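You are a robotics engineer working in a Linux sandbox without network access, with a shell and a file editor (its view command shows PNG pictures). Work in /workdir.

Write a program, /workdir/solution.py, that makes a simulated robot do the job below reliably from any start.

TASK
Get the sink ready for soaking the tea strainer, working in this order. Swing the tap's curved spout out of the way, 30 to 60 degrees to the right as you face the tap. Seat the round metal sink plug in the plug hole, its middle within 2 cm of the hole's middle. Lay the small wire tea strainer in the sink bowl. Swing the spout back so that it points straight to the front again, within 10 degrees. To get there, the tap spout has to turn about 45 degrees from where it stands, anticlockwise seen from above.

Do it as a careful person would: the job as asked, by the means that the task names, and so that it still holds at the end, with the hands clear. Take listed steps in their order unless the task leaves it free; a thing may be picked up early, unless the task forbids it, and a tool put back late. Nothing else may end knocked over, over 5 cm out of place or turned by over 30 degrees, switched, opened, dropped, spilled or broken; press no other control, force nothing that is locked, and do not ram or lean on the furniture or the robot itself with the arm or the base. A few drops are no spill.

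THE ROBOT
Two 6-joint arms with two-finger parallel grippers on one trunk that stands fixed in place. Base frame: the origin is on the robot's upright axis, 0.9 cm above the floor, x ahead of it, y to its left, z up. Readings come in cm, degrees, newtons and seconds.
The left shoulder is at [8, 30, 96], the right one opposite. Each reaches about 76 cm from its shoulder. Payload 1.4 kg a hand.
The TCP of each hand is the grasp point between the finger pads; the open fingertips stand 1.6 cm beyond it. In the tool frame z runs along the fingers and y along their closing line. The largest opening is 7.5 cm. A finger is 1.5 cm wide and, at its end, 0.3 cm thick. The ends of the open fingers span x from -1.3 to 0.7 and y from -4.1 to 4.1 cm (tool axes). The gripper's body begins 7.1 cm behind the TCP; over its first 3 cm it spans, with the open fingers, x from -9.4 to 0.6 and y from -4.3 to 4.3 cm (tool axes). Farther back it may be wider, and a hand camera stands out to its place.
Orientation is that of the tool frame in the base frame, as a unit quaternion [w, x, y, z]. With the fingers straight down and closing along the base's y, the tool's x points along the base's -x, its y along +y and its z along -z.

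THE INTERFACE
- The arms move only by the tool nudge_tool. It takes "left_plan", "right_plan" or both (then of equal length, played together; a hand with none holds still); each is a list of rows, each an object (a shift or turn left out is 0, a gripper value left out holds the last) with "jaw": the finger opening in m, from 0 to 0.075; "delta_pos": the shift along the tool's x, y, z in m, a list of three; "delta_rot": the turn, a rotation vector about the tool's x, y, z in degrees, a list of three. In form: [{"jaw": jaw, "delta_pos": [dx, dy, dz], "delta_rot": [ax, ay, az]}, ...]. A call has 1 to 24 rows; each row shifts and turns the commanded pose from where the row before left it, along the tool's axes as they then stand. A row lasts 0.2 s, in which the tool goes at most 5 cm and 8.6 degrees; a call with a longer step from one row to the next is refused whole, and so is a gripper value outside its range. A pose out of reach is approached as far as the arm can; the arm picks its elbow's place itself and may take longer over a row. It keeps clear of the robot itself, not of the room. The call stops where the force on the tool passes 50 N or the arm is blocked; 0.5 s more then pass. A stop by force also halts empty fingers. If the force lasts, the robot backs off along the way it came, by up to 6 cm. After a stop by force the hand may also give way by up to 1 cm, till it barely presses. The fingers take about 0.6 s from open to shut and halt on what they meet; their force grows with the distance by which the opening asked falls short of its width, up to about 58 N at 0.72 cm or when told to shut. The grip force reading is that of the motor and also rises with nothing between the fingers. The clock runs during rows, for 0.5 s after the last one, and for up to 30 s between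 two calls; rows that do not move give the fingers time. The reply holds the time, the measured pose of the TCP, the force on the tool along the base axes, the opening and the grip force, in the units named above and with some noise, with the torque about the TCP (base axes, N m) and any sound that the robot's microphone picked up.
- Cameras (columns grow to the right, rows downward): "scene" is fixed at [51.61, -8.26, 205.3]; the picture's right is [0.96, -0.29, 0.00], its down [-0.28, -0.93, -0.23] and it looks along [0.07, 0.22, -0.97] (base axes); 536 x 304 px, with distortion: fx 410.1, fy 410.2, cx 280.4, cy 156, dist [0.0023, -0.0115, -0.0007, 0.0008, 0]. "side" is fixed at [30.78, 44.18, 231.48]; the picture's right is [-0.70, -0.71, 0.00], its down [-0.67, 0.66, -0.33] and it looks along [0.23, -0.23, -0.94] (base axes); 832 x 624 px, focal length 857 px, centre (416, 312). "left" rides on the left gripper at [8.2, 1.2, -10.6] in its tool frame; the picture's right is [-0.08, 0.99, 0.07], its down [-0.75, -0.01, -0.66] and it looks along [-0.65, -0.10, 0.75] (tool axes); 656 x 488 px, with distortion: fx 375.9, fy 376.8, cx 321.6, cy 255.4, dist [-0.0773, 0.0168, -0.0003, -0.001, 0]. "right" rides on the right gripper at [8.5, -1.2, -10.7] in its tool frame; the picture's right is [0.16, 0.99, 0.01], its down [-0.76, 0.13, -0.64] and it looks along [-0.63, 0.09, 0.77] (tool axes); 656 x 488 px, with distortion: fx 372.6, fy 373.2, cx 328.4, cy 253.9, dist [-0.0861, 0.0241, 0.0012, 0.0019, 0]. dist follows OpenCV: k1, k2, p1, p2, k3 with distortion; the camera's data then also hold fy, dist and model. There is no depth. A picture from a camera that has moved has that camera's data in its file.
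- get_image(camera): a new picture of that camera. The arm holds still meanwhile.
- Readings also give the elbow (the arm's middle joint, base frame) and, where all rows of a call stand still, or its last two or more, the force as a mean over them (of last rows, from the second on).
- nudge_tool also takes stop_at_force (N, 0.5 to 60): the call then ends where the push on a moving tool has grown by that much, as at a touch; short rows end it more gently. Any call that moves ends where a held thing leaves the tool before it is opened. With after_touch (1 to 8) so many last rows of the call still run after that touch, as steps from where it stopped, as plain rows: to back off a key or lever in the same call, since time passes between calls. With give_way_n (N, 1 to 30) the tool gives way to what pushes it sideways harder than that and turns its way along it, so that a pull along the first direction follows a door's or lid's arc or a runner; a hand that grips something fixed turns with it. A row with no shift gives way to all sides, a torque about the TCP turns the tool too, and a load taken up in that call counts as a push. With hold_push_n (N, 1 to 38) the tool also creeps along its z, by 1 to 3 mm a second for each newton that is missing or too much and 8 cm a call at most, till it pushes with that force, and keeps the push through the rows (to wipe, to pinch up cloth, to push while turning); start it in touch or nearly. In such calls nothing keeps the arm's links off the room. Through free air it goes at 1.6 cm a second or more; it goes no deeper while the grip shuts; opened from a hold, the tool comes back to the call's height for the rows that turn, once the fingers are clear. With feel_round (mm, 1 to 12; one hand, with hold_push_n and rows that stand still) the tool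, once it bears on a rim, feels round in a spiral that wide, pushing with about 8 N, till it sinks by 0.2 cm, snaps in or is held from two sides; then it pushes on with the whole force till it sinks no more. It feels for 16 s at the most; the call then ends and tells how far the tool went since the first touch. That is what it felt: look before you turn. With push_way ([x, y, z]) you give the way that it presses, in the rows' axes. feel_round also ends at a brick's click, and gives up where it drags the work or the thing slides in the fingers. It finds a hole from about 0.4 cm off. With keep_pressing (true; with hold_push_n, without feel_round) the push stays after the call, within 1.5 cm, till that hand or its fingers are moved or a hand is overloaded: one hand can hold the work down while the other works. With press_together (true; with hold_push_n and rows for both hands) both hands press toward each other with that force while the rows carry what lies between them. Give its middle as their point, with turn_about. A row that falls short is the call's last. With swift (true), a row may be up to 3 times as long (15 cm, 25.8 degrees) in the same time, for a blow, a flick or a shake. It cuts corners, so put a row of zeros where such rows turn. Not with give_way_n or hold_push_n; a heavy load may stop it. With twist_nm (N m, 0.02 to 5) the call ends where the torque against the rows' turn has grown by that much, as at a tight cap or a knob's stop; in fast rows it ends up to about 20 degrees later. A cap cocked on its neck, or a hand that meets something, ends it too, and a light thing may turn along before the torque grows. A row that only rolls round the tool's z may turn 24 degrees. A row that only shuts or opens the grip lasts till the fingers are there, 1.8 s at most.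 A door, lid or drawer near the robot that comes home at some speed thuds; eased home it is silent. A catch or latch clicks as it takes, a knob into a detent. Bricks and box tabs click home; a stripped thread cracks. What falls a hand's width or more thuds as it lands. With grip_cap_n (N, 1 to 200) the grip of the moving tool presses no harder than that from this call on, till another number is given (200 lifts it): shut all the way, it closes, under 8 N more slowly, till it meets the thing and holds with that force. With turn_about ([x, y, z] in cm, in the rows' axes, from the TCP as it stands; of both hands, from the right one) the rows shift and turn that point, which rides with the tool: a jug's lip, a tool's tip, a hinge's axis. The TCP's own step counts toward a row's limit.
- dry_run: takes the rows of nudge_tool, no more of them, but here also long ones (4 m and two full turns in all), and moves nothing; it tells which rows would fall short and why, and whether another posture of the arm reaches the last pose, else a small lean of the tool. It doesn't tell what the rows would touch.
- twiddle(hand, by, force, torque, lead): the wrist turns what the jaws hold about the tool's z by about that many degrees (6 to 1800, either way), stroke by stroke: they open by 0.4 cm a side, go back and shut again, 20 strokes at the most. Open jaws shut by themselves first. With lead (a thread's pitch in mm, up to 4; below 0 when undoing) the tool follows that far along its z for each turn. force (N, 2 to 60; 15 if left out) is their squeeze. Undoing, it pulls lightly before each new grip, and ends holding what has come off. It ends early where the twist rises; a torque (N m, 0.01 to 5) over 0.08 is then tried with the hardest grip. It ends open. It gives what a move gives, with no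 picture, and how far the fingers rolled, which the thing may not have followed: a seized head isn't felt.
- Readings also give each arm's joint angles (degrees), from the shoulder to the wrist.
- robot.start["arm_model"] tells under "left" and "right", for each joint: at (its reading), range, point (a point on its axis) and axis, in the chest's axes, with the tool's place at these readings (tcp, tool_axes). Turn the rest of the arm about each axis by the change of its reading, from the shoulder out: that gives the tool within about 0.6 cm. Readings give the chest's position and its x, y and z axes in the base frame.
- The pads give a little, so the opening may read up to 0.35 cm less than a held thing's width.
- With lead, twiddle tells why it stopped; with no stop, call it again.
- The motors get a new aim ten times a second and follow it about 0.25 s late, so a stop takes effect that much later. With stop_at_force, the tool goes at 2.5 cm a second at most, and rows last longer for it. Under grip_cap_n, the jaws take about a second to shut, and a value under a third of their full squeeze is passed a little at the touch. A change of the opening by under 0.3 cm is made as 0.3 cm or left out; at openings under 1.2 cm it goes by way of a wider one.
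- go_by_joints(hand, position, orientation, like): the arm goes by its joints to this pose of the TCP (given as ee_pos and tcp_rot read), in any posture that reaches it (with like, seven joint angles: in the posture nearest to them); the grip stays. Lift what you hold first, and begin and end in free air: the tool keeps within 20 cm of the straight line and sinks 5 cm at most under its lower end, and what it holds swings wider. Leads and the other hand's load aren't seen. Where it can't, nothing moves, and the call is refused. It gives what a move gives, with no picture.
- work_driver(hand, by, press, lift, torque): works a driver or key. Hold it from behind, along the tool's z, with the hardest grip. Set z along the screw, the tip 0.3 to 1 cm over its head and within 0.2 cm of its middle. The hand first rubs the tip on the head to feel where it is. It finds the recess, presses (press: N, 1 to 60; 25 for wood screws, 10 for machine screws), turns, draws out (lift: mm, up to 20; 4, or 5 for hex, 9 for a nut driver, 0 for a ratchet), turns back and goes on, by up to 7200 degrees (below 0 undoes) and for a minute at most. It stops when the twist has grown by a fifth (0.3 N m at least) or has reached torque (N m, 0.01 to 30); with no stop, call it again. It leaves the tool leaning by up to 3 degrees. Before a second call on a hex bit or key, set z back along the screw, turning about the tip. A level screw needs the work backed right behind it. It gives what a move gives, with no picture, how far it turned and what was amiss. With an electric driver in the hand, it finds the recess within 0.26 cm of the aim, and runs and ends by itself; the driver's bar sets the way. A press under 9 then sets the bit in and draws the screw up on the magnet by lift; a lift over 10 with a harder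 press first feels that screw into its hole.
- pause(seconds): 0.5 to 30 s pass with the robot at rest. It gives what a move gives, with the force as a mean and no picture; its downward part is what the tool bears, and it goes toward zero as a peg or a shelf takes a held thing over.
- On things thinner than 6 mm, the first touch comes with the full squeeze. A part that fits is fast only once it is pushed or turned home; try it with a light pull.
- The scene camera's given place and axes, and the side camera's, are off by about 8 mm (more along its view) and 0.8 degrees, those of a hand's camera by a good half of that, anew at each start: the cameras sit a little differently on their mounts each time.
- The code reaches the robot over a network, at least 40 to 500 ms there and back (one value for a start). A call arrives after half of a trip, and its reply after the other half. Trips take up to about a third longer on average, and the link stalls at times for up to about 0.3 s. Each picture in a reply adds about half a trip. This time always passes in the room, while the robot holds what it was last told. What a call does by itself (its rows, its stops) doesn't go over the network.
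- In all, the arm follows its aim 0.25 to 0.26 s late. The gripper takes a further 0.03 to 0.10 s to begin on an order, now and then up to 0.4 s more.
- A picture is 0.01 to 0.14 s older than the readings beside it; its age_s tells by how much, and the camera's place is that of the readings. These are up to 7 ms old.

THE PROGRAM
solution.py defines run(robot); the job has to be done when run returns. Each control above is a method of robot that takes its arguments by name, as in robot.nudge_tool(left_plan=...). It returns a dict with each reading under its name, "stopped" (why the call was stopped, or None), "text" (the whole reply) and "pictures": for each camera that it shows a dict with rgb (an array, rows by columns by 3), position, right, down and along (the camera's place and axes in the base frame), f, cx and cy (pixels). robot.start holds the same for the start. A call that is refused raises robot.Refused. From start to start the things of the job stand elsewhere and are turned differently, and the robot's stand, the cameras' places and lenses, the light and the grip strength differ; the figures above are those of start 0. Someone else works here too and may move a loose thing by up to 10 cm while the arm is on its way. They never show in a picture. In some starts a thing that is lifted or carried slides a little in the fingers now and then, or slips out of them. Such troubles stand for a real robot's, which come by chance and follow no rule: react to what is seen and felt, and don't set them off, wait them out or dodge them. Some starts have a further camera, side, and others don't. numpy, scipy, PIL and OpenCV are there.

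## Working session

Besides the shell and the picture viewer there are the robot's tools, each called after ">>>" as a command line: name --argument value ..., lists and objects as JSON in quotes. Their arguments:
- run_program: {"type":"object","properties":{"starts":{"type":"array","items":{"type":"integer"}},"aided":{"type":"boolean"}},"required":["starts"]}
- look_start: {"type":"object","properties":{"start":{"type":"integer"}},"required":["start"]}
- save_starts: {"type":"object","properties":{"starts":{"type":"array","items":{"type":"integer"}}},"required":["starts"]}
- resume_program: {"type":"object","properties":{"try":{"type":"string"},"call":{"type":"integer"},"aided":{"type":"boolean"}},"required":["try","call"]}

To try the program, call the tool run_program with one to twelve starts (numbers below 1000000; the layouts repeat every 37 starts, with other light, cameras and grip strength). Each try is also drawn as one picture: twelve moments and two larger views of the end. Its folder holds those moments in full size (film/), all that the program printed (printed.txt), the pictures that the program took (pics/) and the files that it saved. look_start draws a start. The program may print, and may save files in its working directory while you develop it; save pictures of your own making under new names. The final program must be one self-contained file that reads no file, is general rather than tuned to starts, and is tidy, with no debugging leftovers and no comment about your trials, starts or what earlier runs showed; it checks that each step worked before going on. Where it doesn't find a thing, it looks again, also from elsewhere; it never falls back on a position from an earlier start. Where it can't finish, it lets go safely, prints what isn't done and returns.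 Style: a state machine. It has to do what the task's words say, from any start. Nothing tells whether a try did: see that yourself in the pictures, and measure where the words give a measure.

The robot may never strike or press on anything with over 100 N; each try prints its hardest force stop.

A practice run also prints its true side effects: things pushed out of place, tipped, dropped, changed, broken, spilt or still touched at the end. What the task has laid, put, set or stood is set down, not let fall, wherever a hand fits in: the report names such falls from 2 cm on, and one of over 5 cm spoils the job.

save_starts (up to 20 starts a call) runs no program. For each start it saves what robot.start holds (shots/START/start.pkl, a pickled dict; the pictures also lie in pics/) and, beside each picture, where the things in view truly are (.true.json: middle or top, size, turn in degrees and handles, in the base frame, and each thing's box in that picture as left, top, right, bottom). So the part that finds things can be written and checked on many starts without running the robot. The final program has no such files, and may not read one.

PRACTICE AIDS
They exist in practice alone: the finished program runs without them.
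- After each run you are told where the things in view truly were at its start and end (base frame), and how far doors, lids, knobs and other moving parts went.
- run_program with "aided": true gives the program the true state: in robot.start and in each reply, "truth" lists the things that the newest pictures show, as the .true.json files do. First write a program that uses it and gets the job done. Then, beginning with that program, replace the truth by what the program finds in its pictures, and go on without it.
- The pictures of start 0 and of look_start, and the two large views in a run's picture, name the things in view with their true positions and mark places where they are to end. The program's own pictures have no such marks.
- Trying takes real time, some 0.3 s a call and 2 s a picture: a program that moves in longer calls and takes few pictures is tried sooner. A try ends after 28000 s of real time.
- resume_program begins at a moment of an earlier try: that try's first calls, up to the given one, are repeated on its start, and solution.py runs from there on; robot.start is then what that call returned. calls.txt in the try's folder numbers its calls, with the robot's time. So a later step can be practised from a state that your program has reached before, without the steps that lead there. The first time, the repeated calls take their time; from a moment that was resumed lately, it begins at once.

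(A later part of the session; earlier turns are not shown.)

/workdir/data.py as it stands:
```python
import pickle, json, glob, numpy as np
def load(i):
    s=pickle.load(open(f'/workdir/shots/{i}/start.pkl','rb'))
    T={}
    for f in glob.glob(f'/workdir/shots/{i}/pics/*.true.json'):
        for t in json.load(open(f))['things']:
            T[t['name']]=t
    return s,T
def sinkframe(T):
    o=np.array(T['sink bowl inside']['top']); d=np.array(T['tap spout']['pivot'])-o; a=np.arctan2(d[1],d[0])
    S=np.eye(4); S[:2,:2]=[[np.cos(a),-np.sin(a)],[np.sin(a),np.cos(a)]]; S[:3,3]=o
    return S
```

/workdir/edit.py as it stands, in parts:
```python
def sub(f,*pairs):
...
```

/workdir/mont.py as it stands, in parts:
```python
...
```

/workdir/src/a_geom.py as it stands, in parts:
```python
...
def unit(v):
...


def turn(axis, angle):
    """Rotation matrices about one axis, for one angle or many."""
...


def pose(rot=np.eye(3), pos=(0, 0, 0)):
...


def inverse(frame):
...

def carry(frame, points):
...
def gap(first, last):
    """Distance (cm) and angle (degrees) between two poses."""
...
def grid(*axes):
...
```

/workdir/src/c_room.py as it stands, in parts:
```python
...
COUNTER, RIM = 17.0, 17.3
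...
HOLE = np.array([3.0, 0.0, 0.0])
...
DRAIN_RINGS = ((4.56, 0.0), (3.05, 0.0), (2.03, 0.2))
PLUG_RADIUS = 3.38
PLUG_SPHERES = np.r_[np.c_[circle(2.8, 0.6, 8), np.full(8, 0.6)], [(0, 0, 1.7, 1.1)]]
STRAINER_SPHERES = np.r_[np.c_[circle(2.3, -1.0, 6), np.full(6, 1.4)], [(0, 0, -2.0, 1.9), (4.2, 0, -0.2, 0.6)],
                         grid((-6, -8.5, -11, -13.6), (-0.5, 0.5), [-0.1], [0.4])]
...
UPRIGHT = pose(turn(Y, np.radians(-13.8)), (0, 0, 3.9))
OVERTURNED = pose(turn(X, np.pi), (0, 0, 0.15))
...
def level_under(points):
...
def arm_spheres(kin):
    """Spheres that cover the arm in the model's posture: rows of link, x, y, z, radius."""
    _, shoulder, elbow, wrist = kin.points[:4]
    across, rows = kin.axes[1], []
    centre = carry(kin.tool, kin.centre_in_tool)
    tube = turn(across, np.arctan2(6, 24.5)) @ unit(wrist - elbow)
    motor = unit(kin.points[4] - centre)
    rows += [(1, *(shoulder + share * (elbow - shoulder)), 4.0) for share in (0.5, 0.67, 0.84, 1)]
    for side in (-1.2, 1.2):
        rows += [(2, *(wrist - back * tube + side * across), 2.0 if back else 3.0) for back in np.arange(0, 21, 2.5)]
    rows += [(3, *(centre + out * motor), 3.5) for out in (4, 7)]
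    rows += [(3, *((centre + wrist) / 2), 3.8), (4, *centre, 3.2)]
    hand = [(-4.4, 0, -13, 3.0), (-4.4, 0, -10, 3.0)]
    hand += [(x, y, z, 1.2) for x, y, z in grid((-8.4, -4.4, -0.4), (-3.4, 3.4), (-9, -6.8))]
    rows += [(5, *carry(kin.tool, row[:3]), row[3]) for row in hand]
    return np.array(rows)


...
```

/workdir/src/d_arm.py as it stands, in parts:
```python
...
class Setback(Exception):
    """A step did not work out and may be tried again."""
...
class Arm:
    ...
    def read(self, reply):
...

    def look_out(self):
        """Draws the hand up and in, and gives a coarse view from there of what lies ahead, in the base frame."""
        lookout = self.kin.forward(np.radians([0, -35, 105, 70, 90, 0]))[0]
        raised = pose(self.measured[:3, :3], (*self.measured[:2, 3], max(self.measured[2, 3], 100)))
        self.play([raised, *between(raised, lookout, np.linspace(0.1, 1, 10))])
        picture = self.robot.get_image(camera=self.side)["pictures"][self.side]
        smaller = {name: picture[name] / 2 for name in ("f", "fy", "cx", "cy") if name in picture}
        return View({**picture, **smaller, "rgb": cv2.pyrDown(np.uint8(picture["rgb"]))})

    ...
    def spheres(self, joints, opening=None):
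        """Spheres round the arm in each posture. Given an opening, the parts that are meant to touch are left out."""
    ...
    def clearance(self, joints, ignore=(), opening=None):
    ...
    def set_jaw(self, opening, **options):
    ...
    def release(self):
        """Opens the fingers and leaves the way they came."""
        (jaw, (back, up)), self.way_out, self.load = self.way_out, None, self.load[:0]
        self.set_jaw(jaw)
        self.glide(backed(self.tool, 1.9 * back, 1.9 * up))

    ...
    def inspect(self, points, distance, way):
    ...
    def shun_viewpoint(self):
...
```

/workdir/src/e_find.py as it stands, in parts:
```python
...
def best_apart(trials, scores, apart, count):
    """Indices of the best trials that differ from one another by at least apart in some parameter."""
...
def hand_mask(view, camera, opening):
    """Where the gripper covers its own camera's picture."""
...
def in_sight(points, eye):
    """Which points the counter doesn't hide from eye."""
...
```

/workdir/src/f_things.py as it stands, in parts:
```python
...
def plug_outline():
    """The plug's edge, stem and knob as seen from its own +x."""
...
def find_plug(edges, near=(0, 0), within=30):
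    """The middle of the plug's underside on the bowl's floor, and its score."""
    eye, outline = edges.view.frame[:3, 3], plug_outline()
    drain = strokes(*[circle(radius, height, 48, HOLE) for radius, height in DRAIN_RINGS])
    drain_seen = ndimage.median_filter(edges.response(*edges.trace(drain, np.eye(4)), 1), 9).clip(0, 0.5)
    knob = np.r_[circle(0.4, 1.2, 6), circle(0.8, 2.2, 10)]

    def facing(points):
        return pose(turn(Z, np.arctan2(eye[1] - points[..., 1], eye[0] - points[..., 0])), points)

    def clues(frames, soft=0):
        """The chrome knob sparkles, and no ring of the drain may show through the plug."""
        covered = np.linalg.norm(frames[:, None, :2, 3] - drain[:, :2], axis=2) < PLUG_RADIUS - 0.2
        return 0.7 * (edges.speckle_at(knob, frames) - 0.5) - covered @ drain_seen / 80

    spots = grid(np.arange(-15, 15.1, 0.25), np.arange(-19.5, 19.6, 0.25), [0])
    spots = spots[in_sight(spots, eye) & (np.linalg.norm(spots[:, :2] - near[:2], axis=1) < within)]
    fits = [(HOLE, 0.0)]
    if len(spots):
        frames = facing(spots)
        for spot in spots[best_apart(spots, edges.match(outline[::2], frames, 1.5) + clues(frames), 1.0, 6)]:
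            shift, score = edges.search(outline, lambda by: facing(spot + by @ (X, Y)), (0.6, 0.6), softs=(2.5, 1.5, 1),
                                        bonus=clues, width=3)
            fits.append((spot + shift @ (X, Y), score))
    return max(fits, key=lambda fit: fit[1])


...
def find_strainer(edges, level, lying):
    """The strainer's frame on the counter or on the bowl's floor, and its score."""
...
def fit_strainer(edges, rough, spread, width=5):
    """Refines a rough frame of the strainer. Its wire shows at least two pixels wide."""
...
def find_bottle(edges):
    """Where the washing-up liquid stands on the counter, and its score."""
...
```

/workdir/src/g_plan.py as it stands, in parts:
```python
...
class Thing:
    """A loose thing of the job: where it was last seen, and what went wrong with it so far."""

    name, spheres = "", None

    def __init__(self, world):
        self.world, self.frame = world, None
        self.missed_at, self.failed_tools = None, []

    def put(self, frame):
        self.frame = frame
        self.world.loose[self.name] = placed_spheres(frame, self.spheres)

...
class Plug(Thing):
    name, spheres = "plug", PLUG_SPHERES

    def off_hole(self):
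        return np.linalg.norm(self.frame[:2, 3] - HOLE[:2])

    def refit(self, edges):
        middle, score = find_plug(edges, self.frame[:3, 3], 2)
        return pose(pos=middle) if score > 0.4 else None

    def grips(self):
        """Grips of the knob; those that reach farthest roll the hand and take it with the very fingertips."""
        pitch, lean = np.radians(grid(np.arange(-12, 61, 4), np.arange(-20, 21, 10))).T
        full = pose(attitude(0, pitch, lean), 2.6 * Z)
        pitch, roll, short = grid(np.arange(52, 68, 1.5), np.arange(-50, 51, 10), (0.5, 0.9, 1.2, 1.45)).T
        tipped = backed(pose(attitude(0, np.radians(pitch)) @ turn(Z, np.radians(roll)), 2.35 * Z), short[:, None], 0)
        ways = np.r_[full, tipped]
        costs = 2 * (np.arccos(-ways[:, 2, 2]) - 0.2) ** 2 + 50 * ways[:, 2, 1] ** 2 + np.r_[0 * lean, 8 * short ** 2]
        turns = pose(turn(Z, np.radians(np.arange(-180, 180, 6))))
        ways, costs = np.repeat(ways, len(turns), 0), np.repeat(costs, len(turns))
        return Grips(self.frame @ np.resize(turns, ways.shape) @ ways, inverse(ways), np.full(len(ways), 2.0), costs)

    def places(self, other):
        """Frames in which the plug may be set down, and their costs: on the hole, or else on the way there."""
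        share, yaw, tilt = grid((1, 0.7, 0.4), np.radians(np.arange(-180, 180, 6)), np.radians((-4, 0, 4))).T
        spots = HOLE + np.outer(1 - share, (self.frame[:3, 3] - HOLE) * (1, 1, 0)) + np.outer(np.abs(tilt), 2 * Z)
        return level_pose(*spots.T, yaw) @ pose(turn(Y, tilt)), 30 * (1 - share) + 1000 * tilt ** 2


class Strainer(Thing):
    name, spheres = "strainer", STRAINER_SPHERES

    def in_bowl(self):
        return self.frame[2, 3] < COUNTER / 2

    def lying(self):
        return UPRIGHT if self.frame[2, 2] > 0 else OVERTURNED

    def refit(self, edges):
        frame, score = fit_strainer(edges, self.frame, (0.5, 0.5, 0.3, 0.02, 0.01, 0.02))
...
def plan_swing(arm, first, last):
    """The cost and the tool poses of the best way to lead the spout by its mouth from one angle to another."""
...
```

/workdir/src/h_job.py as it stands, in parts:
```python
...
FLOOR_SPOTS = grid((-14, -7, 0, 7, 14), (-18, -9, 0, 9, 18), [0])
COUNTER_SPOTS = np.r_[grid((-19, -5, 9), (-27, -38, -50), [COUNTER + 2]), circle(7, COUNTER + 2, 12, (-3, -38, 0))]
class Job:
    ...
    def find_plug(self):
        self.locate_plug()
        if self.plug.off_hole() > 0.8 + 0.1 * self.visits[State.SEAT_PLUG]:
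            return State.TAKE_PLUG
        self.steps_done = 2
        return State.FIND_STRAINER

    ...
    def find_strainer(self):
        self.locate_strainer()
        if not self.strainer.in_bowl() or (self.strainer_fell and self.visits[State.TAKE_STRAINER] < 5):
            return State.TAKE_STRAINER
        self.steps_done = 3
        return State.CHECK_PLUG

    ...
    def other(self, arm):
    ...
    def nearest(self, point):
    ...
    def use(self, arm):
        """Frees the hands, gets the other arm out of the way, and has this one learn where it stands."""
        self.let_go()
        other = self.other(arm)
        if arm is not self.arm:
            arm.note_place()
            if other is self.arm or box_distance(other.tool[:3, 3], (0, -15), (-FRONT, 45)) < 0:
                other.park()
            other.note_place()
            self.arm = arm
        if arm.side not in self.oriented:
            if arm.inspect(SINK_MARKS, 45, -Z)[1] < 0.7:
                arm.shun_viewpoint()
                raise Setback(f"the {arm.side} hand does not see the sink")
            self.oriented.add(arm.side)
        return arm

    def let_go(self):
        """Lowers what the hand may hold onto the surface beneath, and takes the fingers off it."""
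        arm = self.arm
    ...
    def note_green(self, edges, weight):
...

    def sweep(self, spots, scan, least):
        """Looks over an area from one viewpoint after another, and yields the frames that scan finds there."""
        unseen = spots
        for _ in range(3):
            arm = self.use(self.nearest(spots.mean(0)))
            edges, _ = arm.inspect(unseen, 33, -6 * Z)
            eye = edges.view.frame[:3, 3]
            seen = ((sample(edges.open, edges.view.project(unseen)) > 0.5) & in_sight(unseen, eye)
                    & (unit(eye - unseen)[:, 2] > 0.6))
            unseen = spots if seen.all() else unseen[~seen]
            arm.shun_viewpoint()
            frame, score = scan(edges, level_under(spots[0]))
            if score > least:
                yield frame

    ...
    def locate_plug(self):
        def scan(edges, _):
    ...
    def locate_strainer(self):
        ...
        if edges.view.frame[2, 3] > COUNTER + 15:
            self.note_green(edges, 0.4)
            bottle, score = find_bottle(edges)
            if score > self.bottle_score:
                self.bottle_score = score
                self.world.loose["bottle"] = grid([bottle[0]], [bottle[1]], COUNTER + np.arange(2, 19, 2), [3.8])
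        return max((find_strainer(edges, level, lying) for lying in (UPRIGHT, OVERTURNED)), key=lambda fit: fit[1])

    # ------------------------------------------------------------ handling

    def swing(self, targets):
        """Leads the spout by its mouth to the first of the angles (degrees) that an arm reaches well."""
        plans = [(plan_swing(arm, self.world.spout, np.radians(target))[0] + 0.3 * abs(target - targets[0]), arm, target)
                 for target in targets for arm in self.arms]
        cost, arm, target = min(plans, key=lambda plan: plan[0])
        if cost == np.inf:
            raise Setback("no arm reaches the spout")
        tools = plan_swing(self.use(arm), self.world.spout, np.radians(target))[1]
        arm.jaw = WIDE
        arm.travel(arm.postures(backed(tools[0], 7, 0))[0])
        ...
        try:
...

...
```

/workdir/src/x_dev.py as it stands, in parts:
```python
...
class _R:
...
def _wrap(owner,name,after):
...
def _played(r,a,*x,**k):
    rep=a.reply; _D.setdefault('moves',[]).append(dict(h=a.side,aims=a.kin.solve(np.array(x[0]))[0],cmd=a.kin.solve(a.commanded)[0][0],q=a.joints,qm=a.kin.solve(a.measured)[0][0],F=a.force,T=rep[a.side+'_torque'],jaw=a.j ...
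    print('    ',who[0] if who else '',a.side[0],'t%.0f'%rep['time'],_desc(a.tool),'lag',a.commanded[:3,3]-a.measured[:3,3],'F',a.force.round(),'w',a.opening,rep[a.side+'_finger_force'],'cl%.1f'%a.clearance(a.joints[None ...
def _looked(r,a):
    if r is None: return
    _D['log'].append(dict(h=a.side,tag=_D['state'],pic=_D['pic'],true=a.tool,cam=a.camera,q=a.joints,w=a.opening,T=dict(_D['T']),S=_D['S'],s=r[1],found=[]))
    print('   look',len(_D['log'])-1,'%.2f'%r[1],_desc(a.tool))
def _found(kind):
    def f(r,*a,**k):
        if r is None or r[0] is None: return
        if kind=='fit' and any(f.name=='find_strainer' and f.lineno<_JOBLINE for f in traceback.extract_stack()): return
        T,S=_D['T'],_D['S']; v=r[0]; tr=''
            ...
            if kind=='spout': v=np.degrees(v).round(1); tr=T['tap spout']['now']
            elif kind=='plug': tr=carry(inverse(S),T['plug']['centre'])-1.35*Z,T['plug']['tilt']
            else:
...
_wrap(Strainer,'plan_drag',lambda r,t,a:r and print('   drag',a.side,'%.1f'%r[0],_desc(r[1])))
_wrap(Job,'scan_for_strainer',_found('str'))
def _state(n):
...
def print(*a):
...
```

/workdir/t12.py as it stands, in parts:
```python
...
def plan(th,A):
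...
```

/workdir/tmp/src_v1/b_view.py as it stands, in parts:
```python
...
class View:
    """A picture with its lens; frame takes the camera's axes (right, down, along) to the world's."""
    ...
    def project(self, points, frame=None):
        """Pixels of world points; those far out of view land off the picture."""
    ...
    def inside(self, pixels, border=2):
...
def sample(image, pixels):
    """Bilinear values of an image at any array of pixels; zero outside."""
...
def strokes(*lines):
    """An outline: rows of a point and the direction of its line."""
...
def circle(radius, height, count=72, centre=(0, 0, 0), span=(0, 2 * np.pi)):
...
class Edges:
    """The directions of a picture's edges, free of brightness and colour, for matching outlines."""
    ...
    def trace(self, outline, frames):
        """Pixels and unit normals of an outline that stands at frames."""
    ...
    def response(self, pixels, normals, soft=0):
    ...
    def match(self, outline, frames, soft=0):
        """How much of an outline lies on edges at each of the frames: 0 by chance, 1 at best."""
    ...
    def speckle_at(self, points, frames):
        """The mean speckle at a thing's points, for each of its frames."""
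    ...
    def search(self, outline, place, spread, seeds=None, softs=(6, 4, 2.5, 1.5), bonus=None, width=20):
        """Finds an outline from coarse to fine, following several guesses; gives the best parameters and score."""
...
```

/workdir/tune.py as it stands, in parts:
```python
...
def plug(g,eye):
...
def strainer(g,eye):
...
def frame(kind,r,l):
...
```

```bash
cd /workdir && export OMP_NUM_THREADS=1 OPENBLAS_NUM_THREADS=1 && cat > t22.py <<'E'
# features of plug candidates over all logged looks -> tmp/plugfeat.pkl
from dev import *
from multiprocessing import Pool
def cands(edges,extra):
    eye, outline = edges.view.frame[:3, 3], plug_outline()
    drain = strokes(*[circle(radius, height, 48, HOLE) for radius, height in DRAIN_RINGS])
    drain_seen = ndimage.median_filter(edges.response(*edges.trace(drain, np.eye(4)), 1), 9).clip(0, 0.5)
    knob = np.r_[circle(0.4, 1.2, 6), circle(0.8, 2.2, 10)]; disc=np.r_[circle(1.5,.7,10,span=(-2,2)),circle(2.2,.6,14,span=(-2.2,2.2))]
    facing=lambda p: pose(turn(Z, np.arctan2(eye[1] - p[..., 1], eye[0] - p[..., 0])), p)
    cov=lambda f:(np.linalg.norm(f[:, None, :2, 3] - drain[:, :2], axis=2) < PLUG_RADIUS - 0.2)@drain_seen/80
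    clues=lambda f,soft=0:0.7 * (edges.speckle_at(knob, f) - 0.5)-cov(f)
    spots = grid(np.arange(-15, 15.1, 0.25), np.arange(-19.5, 19.6, 0.25), [0]); spots = spots[in_sight(spots, eye)]
    if not len(spots): return []
    fr=facing(spots); out=[]
    for spot in list(spots[best_apart(spots, edges.match(outline[::2], fr, 1.5) + clues(fr), 1.0, 6)])+extra:
        sh,sc=edges.search(outline, lambda by: facing(spot + by @ (X, Y)), (0.6, 0.6), softs=(2.5, 1.5, 1),bonus=clues, width=3)
        p=spot+sh@(X,Y); f=facing(p)[None]
        out.append([*p[:2],sc,edges.match(outline[:64],f)[0],edges.match(outline[64:],f)[0],edges.speckle_at(knob,f)[0],edges.speckle_at(disc,f)[0],cov(f)[0],np.linalg.norm(eye-p),unit(eye-p)[2],sample(edges.open,edges.view.project(circle(3,1,12,p))).mean()])
    return out
def one(d):
    R=[]
    for i,l in enumerate(pickle.load(open(d+'/log.pkl','rb'))[:22]):
        if not any(x[0]=='plug' for x in l['found']) and l['tag']!='find_strainer': continue
        v=View(l['pic']); v.frame=l['true']@l['cam']
        if not v.inside(v.project(FLOOR_SPOTS))[in_sight(FLOOR_SPOTS,v.frame[:3,3])].any(): continue
        e=Edges(v,hand_mask(v,l['cam'],l['w'])); t=carry(inverse(l['S']),l['T']['plug']['centre'])*(1,1,0)
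        st=l['T'].get('tea strainer'); inb=st is not None and st['centre'][2]<85
        for c in cands(e,[t,HOLE]): R.append((d[5:],i,l['tag'],inb,t,np.array(c)))
    return R
if __name__=='__main__':
    R=sum(Pool(2).map(one,sorted(glob.glob('runs/01[59]_*')+glob.glob('runs/020_*')),1),[]); pickle.dump(R,open('tmp/plugfeat.pkl','wb')); print(len(R))
E
time python t22.py
```

```text
1968
real	1m3.522s
user	1m58.020s
sys	0m3.383s
```

```bash
cd /workdir && export OMP_NUM_THREADS=1 OPENBLAS_NUM_THREADS=1; cat > t23.py <<'E'
from dev import *
R=pickle.load(open('tmp/plugfeat.pkl','rb'))
F=np.array([r[5] for r in R]); T=np.array([r[4] for r in R]); inb=np.array([r[3] for r in R]); tag=np.array([r[2] for r in R])
err=np.linalg.norm(F[:,:2]-T[:,:2],axis=1); hole=np.linalg.norm(F[:,:2]-HOLE[:2],axis=1)<1.5
use=(tag!='find_strainer')
G={'true free':(err<.9)&~hole&use&(F[:,10]>.9),'true seated':(err<.9)&hole&use&(F[:,10]>.9),'bare drain':(err>4)&hole,'near miss':(err>1.2)&(err<4),'false':(err>4)&~hole&~inb,'false str':(err>4)&~hole&inb}
print('cols: score edge knobedge knobspk discspk cov dist steep')
for k,m in G.items():
    f=F[m]; o=np.argsort(f[:,2]); f=f[o[:len(o)//5]] if 'true' in k else f[o[-12:]]
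    print('%-12s'%k,m.sum(),'ext %.2f'%(f[0,2] if 'true' in k else f[-1,2]),f[:,2:10].mean(0),f[:,3:8].std(0))
def rep(s,name): print(name,*['%s %s'%(k[-6:],np.unique(s[m].round(2))[[0,2,5] if 'true' in k else [-1,-3]]) for k,m in G.items()])
for a,b,c,d,e in ((.615,.385,.7,0,1),(.615,.385,.7,.5,1),(.5,.5,.7,.5,.6),(.5,.5,.7,.7,.6),(.5,.5,.5,.5,.6),(.4,.6,.7,.5,.5)):
    rep(a*F[:,3]+b*F[:,4]+c*(F[:,5]-.5)-d*(F[:,6]-.3)-e*F[:,7],str((a,b,c,d,e)))
E
python t23.py
```

```text
cols: score edge knobedge knobspk discspk cov dist steep
true free    417 ext 0.43 [ 0.59  0.53  0.31  0.71  0.33  0.   24.74  0.64] [0.12 0.2  0.06 0.08 0.  ]
true seated  211 ext 0.41 [ 0.49  0.49  0.47  0.63  0.24  0.08 25.48  0.91] [0.1  0.19 0.05 0.04 0.04]
bare drain   87 ext 0.30 [ 0.17  0.43  0.37  0.64  0.33  0.34 44.47  0.86] [0.07 0.17 0.06 0.07 0.06]
near miss    58 ext 0.37 [ 0.27  0.13  0.31  0.6   0.35  0.   29.79  0.75] [0.06 0.11 0.08 0.11 0.  ]
false        653 ext 0.58 [ 0.53  0.42  0.49  0.62  0.5   0.   81.16  0.54] [0.16 0.11 0.09 0.05 0.  ]
false str    224 ext 0.63 [ 0.56  0.41  0.29  0.79  0.73  0.   33.38  0.78] [0.11 0.12 0.05 0.03 0.  ]
(0.615, 0.385, 0.7, 0, 1) e free [0.45 0.52 0.56] seated [0.4  0.45 0.48]  drain [0.31 0.24] r miss [0.37 0.3 ] false [0.58 0.52] se str [0.63 0.57]
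(0.615, 0.385, 0.7, 0.5, 1) e free [0.43 0.49 0.52] seated [0.39 0.45 0.49]  drain [0.26 0.2 ] r miss [0.36 0.31] false [0.5  0.46] se str [0.46 0.41]
(0.5, 0.5, 0.7, 0.5, 0.6) e free [0.43 0.45 0.48] seated [0.42 0.44 0.49]  drain [0.41 0.33] r miss [0.38 0.33] false [0.52 0.48] se str [0.49 0.46]
(0.5, 0.5, 0.7, 0.7, 0.6) e free [0.39 0.42 0.45] seated [0.42 0.44 0.51]  drain [0.39 0.31] r miss [0.4  0.34] false [0.5  0.45] se str [0.51 0.48]
(0.5, 0.5, 0.5, 0.5, 0.6) e free [0.38 0.4  0.43] seated [0.38 0.42 0.49]  drain [0.38 0.29] r miss [0.37 0.32] false [0.47 0.44] se str [0.46 0.41]
(0.4, 0.6, 0.7, 0.5, 0.5) e free [0.36 0.38 0.41] seated [0.39 0.41 0.51]  drain [0.46 0.35] r miss [0.42 0.36] false [0.58 0.54] se str [0.52 0.49]
```

```bash
cd /workdir && export OMP_NUM_THREADS=1 OPENBLAS_NUM_THREADS=1 && cp -r src tmp/src_v2 && python - <<'E'
from edit import sub
sub('c_room.py','2.0 if back else 3.0','1.8 if back else 3.0','(elbow - shoulder)), 4.0)','(elbow - shoulder)), 3.7)')
sub('f_things.py','''    knob = np.r_[circle(0.4, 1.2, 6), circle(0.8, 2.2, 10)]
''','''    knob = np.r_[circle(0.4, 1.2, 6), circle(0.8, 2.2, 10)]
    disc = np.r_[circle(1.5, 0.7, 10, span=(-2, 2)), circle(2.2, 0.6, 14, span=(-2.2, 2.2))]
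''','''        """The chrome knob sparkles, and no ring of the drain may show through the plug."""
''','''        """The chrome knob sparkles, the disc is smooth, and no ring of the drain may show through it."""
''','''        return 0.7 * (edges.speckle_at(knob, frames) - 0.5) - covered @ drain_seen / 80
''','''        return (0.7 * (edges.speckle_at(knob, frames) - 0.5) - np.maximum(edges.speckle_at(disc, frames) - 0.43, 0)
                - covered @ drain_seen / 80)
''','''    """The middle of the plug's underside on the bowl's floor, and its score."""''','''    """The plug's frame, in the middle of its underside on the bowl's floor, and its score."""''',
'fits = [(HOLE, 0.0)]','fits = [(None, 0.0)]','fits.append((spot + shift @ (X, Y), score))','fits.append((pose(pos=spot + shift @ (X, Y)), score))')
sub('g_plan.py','(0.5, 0.9, 1.2, 1.45)','(0.5, 0.9, 1.15, 1.35)','2.35 * Z), short','2.1 * Z), short',
'''    name, spheres = "", None
''','''    name, spheres, worth_a_look = "", None, 0.0
''','''    name, spheres = "plug", PLUG_SPHERES
''','''    name, spheres, worth_a_look = "plug", PLUG_SPHERES, 0.46
''','''    name, spheres = "strainer", STRAINER_SPHERES
''','''    name, spheres, worth_a_look = "strainer", STRAINER_SPHERES, 0.37
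''','''    def refit(self, edges):
        middle, score = find_plug(edges, self.frame[:3, 3], 2)
        return pose(pos=middle) if score > 0.4 else None
''','''    def scan(self, edges, about):
        """The likeliest frames in a picture, with their scores, on the surface round a point."""
        return [find_plug(edges), find_plug(edges, about, 2)]

    def refit(self, edges):
        frame, score = find_plug(edges, self.frame[:3, 3], 2)
        return frame if score > 0.4 else None
''','''    def refit(self, edges):
        frame, score = fit_strainer(''','''    def scan(self, edges, about):
        return [find_strainer(edges, level_under(about), lying) for lying in (UPRIGHT, OVERTURNED)]

    def refit(self, edges):
        frame, score = fit_strainer(''')
s=open('src/h_job.py').read(); a=s.index('    def sweep(self'); b=s.index('    # ------------------------------------------------------------ handling')
s=s[:a]+'''    def look_down(self, points, distance, steepness):
        """Takes a picture of some points from above, and notes what stands about on the counter."""
        edges, _ = self.use(self.nearest(points.mean(0))).inspect(points, distance, -steepness * Z)
        if level_under(points.mean(0)) and edges.view.frame[2, 3] > COUNTER + 15:
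            self.note_green(edges, 0.4)
            bottle, score = find_bottle(edges)
            if score > self.bottle_score:
                self.bottle_score = score
                self.world.loose["bottle"] = grid([bottle[0]], [bottle[1]], COUNTER + np.arange(2, 19, 2), [3.8])
        return edges

    def sweep(self, thing, spots):
        """Looks over an area from one viewpoint after another, and yields frames at which the thing may be."""
        unseen = spots
        for _ in range(3):
            edges = self.look_down(unseen, 33, 6)
            self.arm.shun_viewpoint()
            eye = edges.view.frame[:3, 3]
            seen = ((sample(edges.open, edges.view.project(unseen)) > 0.5) & in_sight(unseen, eye)
                    & (unit(eye - unseen)[:, 2] > 0.6))
            unseen = spots if seen.all() else unseen[~seen]
            frame, score = max(thing.scan(edges, spots.mean(0)), key=lambda fit: fit[1])
            if score > thing.worth_a_look:
                yield frame

    def locate(self, thing, *areas):
        """Looks closely where the thing was last, then at each guess from a search of the areas, till it shows."""
        known = [] if thing.frame is None else [thing.frame]
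        for guess in chain(known, *[self.sweep(thing, spots) for spots in areas]):
            points = carry(guess, thing.spheres[:, :3])
            edges = self.look_down(np.r_[points, circle(6, 0, 6, points.mean(0))], 25, 3)
            fits = [(frame, score + 0.1 * (score > 0 and gap(frame, guess)[0] < 2.5))
                    for frame, score in thing.scan(edges, guess[:3, 3])]
            frame, score = max(fits, key=lambda fit: fit[1])
            if score > 0.5:
                thing.put(frame)
                return
            self.arm.shun_viewpoint()
        raise Setback(f"the {thing.name} is not to be seen")

'''+s[b:]
open('src/h_job.py','w').write(s)
sub('h_job.py','''        self.locate_plug()
        if self.plug.off_hole() > 0.8''','''        self.locate(self.plug, FLOOR_SPOTS)
        if self.plug.off_hole() > 0.8''','''        self.locate_plug()
        if self.plug.off_hole() < 1.2''','''        self.locate(self.plug, FLOOR_SPOTS)
        if self.plug.off_hole() < 1.2''','''        self.locate_strainer()
''','''        areas = (COUNTER_SPOTS, FLOOR_SPOTS)
        self.locate(self.strainer, *(reversed(areas) if self.strainer.in_bowl() else areas))
''','''            self.oriented.add(arm.side)
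        return arm
''','''            self.oriented.add(arm.side)
        if other.side not in self.oriented:
            other.learn_sink_from(arm)
        return arm
''','''        cost, arm, target = min(plans, key=lambda plan: plan[0])
        if cost == np.inf:
            raise Setback("no arm reaches the spout")
        tools = plan_swing(self.use(arm), self.world.spout, np.radians(target))[1]
''','''        _, arm, target = min(plans, key=lambda plan: plan[0] - 0.5 * (plan[1] is self.arm))
        cost, tools = plan_swing(self.use(arm), self.world.spout, np.radians(target))
        if cost == np.inf:
            raise Setback(f"the {arm.side} arm does not reach the spout")
''')
sub('g_plan.py','return self.frame[2, 3] < COUNTER / 2','return self.frame is not None and self.frame[2, 3] < COUNTER / 2')
sub('d_arm.py','''    def look_out(self):''','''    def learn_sink_from(self, other):
        self.errors[:6], self.doubt[:6, :6] = other.errors[:6], 2 * other.doubt[:6, :6]

    def look_out(self):''','''        """Opens the fingers and leaves the way they came."""
        (jaw, (back, up)), self.way_out, self.load = self.way_out, None, self.load[:0]
        self.set_jaw(jaw)
''','''        """Opens the fingers, but not so far that they wedge in anything, and leaves the way they came."""
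        (jaw, (back, up)), self.way_out, self.load = self.way_out, None, self.load[:0]
        shut = self.opening
        self.set_jaw(jaw)
        if self.opening < jaw - 0.4:
            self.set_jaw((shut + self.opening) / 2)
''')
sub('x_dev.py',"_wrap(Job,'scan_for_strainer',_found('str'))","""for _c,_k in ((Plug,'plug'),(Strainer,'str')): _wrap(_c,'scan',lambda r,*a,_k=_k:r and _found(_k,True)(max(r,key=lambda x:x[1])))""",
"def _found(kind):","def _found(kind,top=False):",
"if kind=='fit' and any(f.name=='find_strainer' and f.lineno<_JOBLINE for f in traceback.extract_stack()): return","if not top and any(f.name=='scan' for f in traceback.extract_stack()): return",
"elif kind=='plug': tr=","elif kind=='plug': v=v[:3,3]; tr=","s=r[1],found","s=r[1],err=a.errors.copy(),sink=a.world.sink,loose=dict(a.world.loose),spout=a.world.spout,found",
"a.clearance(a.joints[None],opening=4.5)","a.clearance(a.joints[None],('plug','strainer'),4.5)")
E
python t12.py 3; ./build.sh x_dev x_noside && echo built
```

```text
 3 sw 0.0 | R39.5 p63 l-35 G[40:0.7] P[40:0.7] | R0.7 p25 l0
built
```

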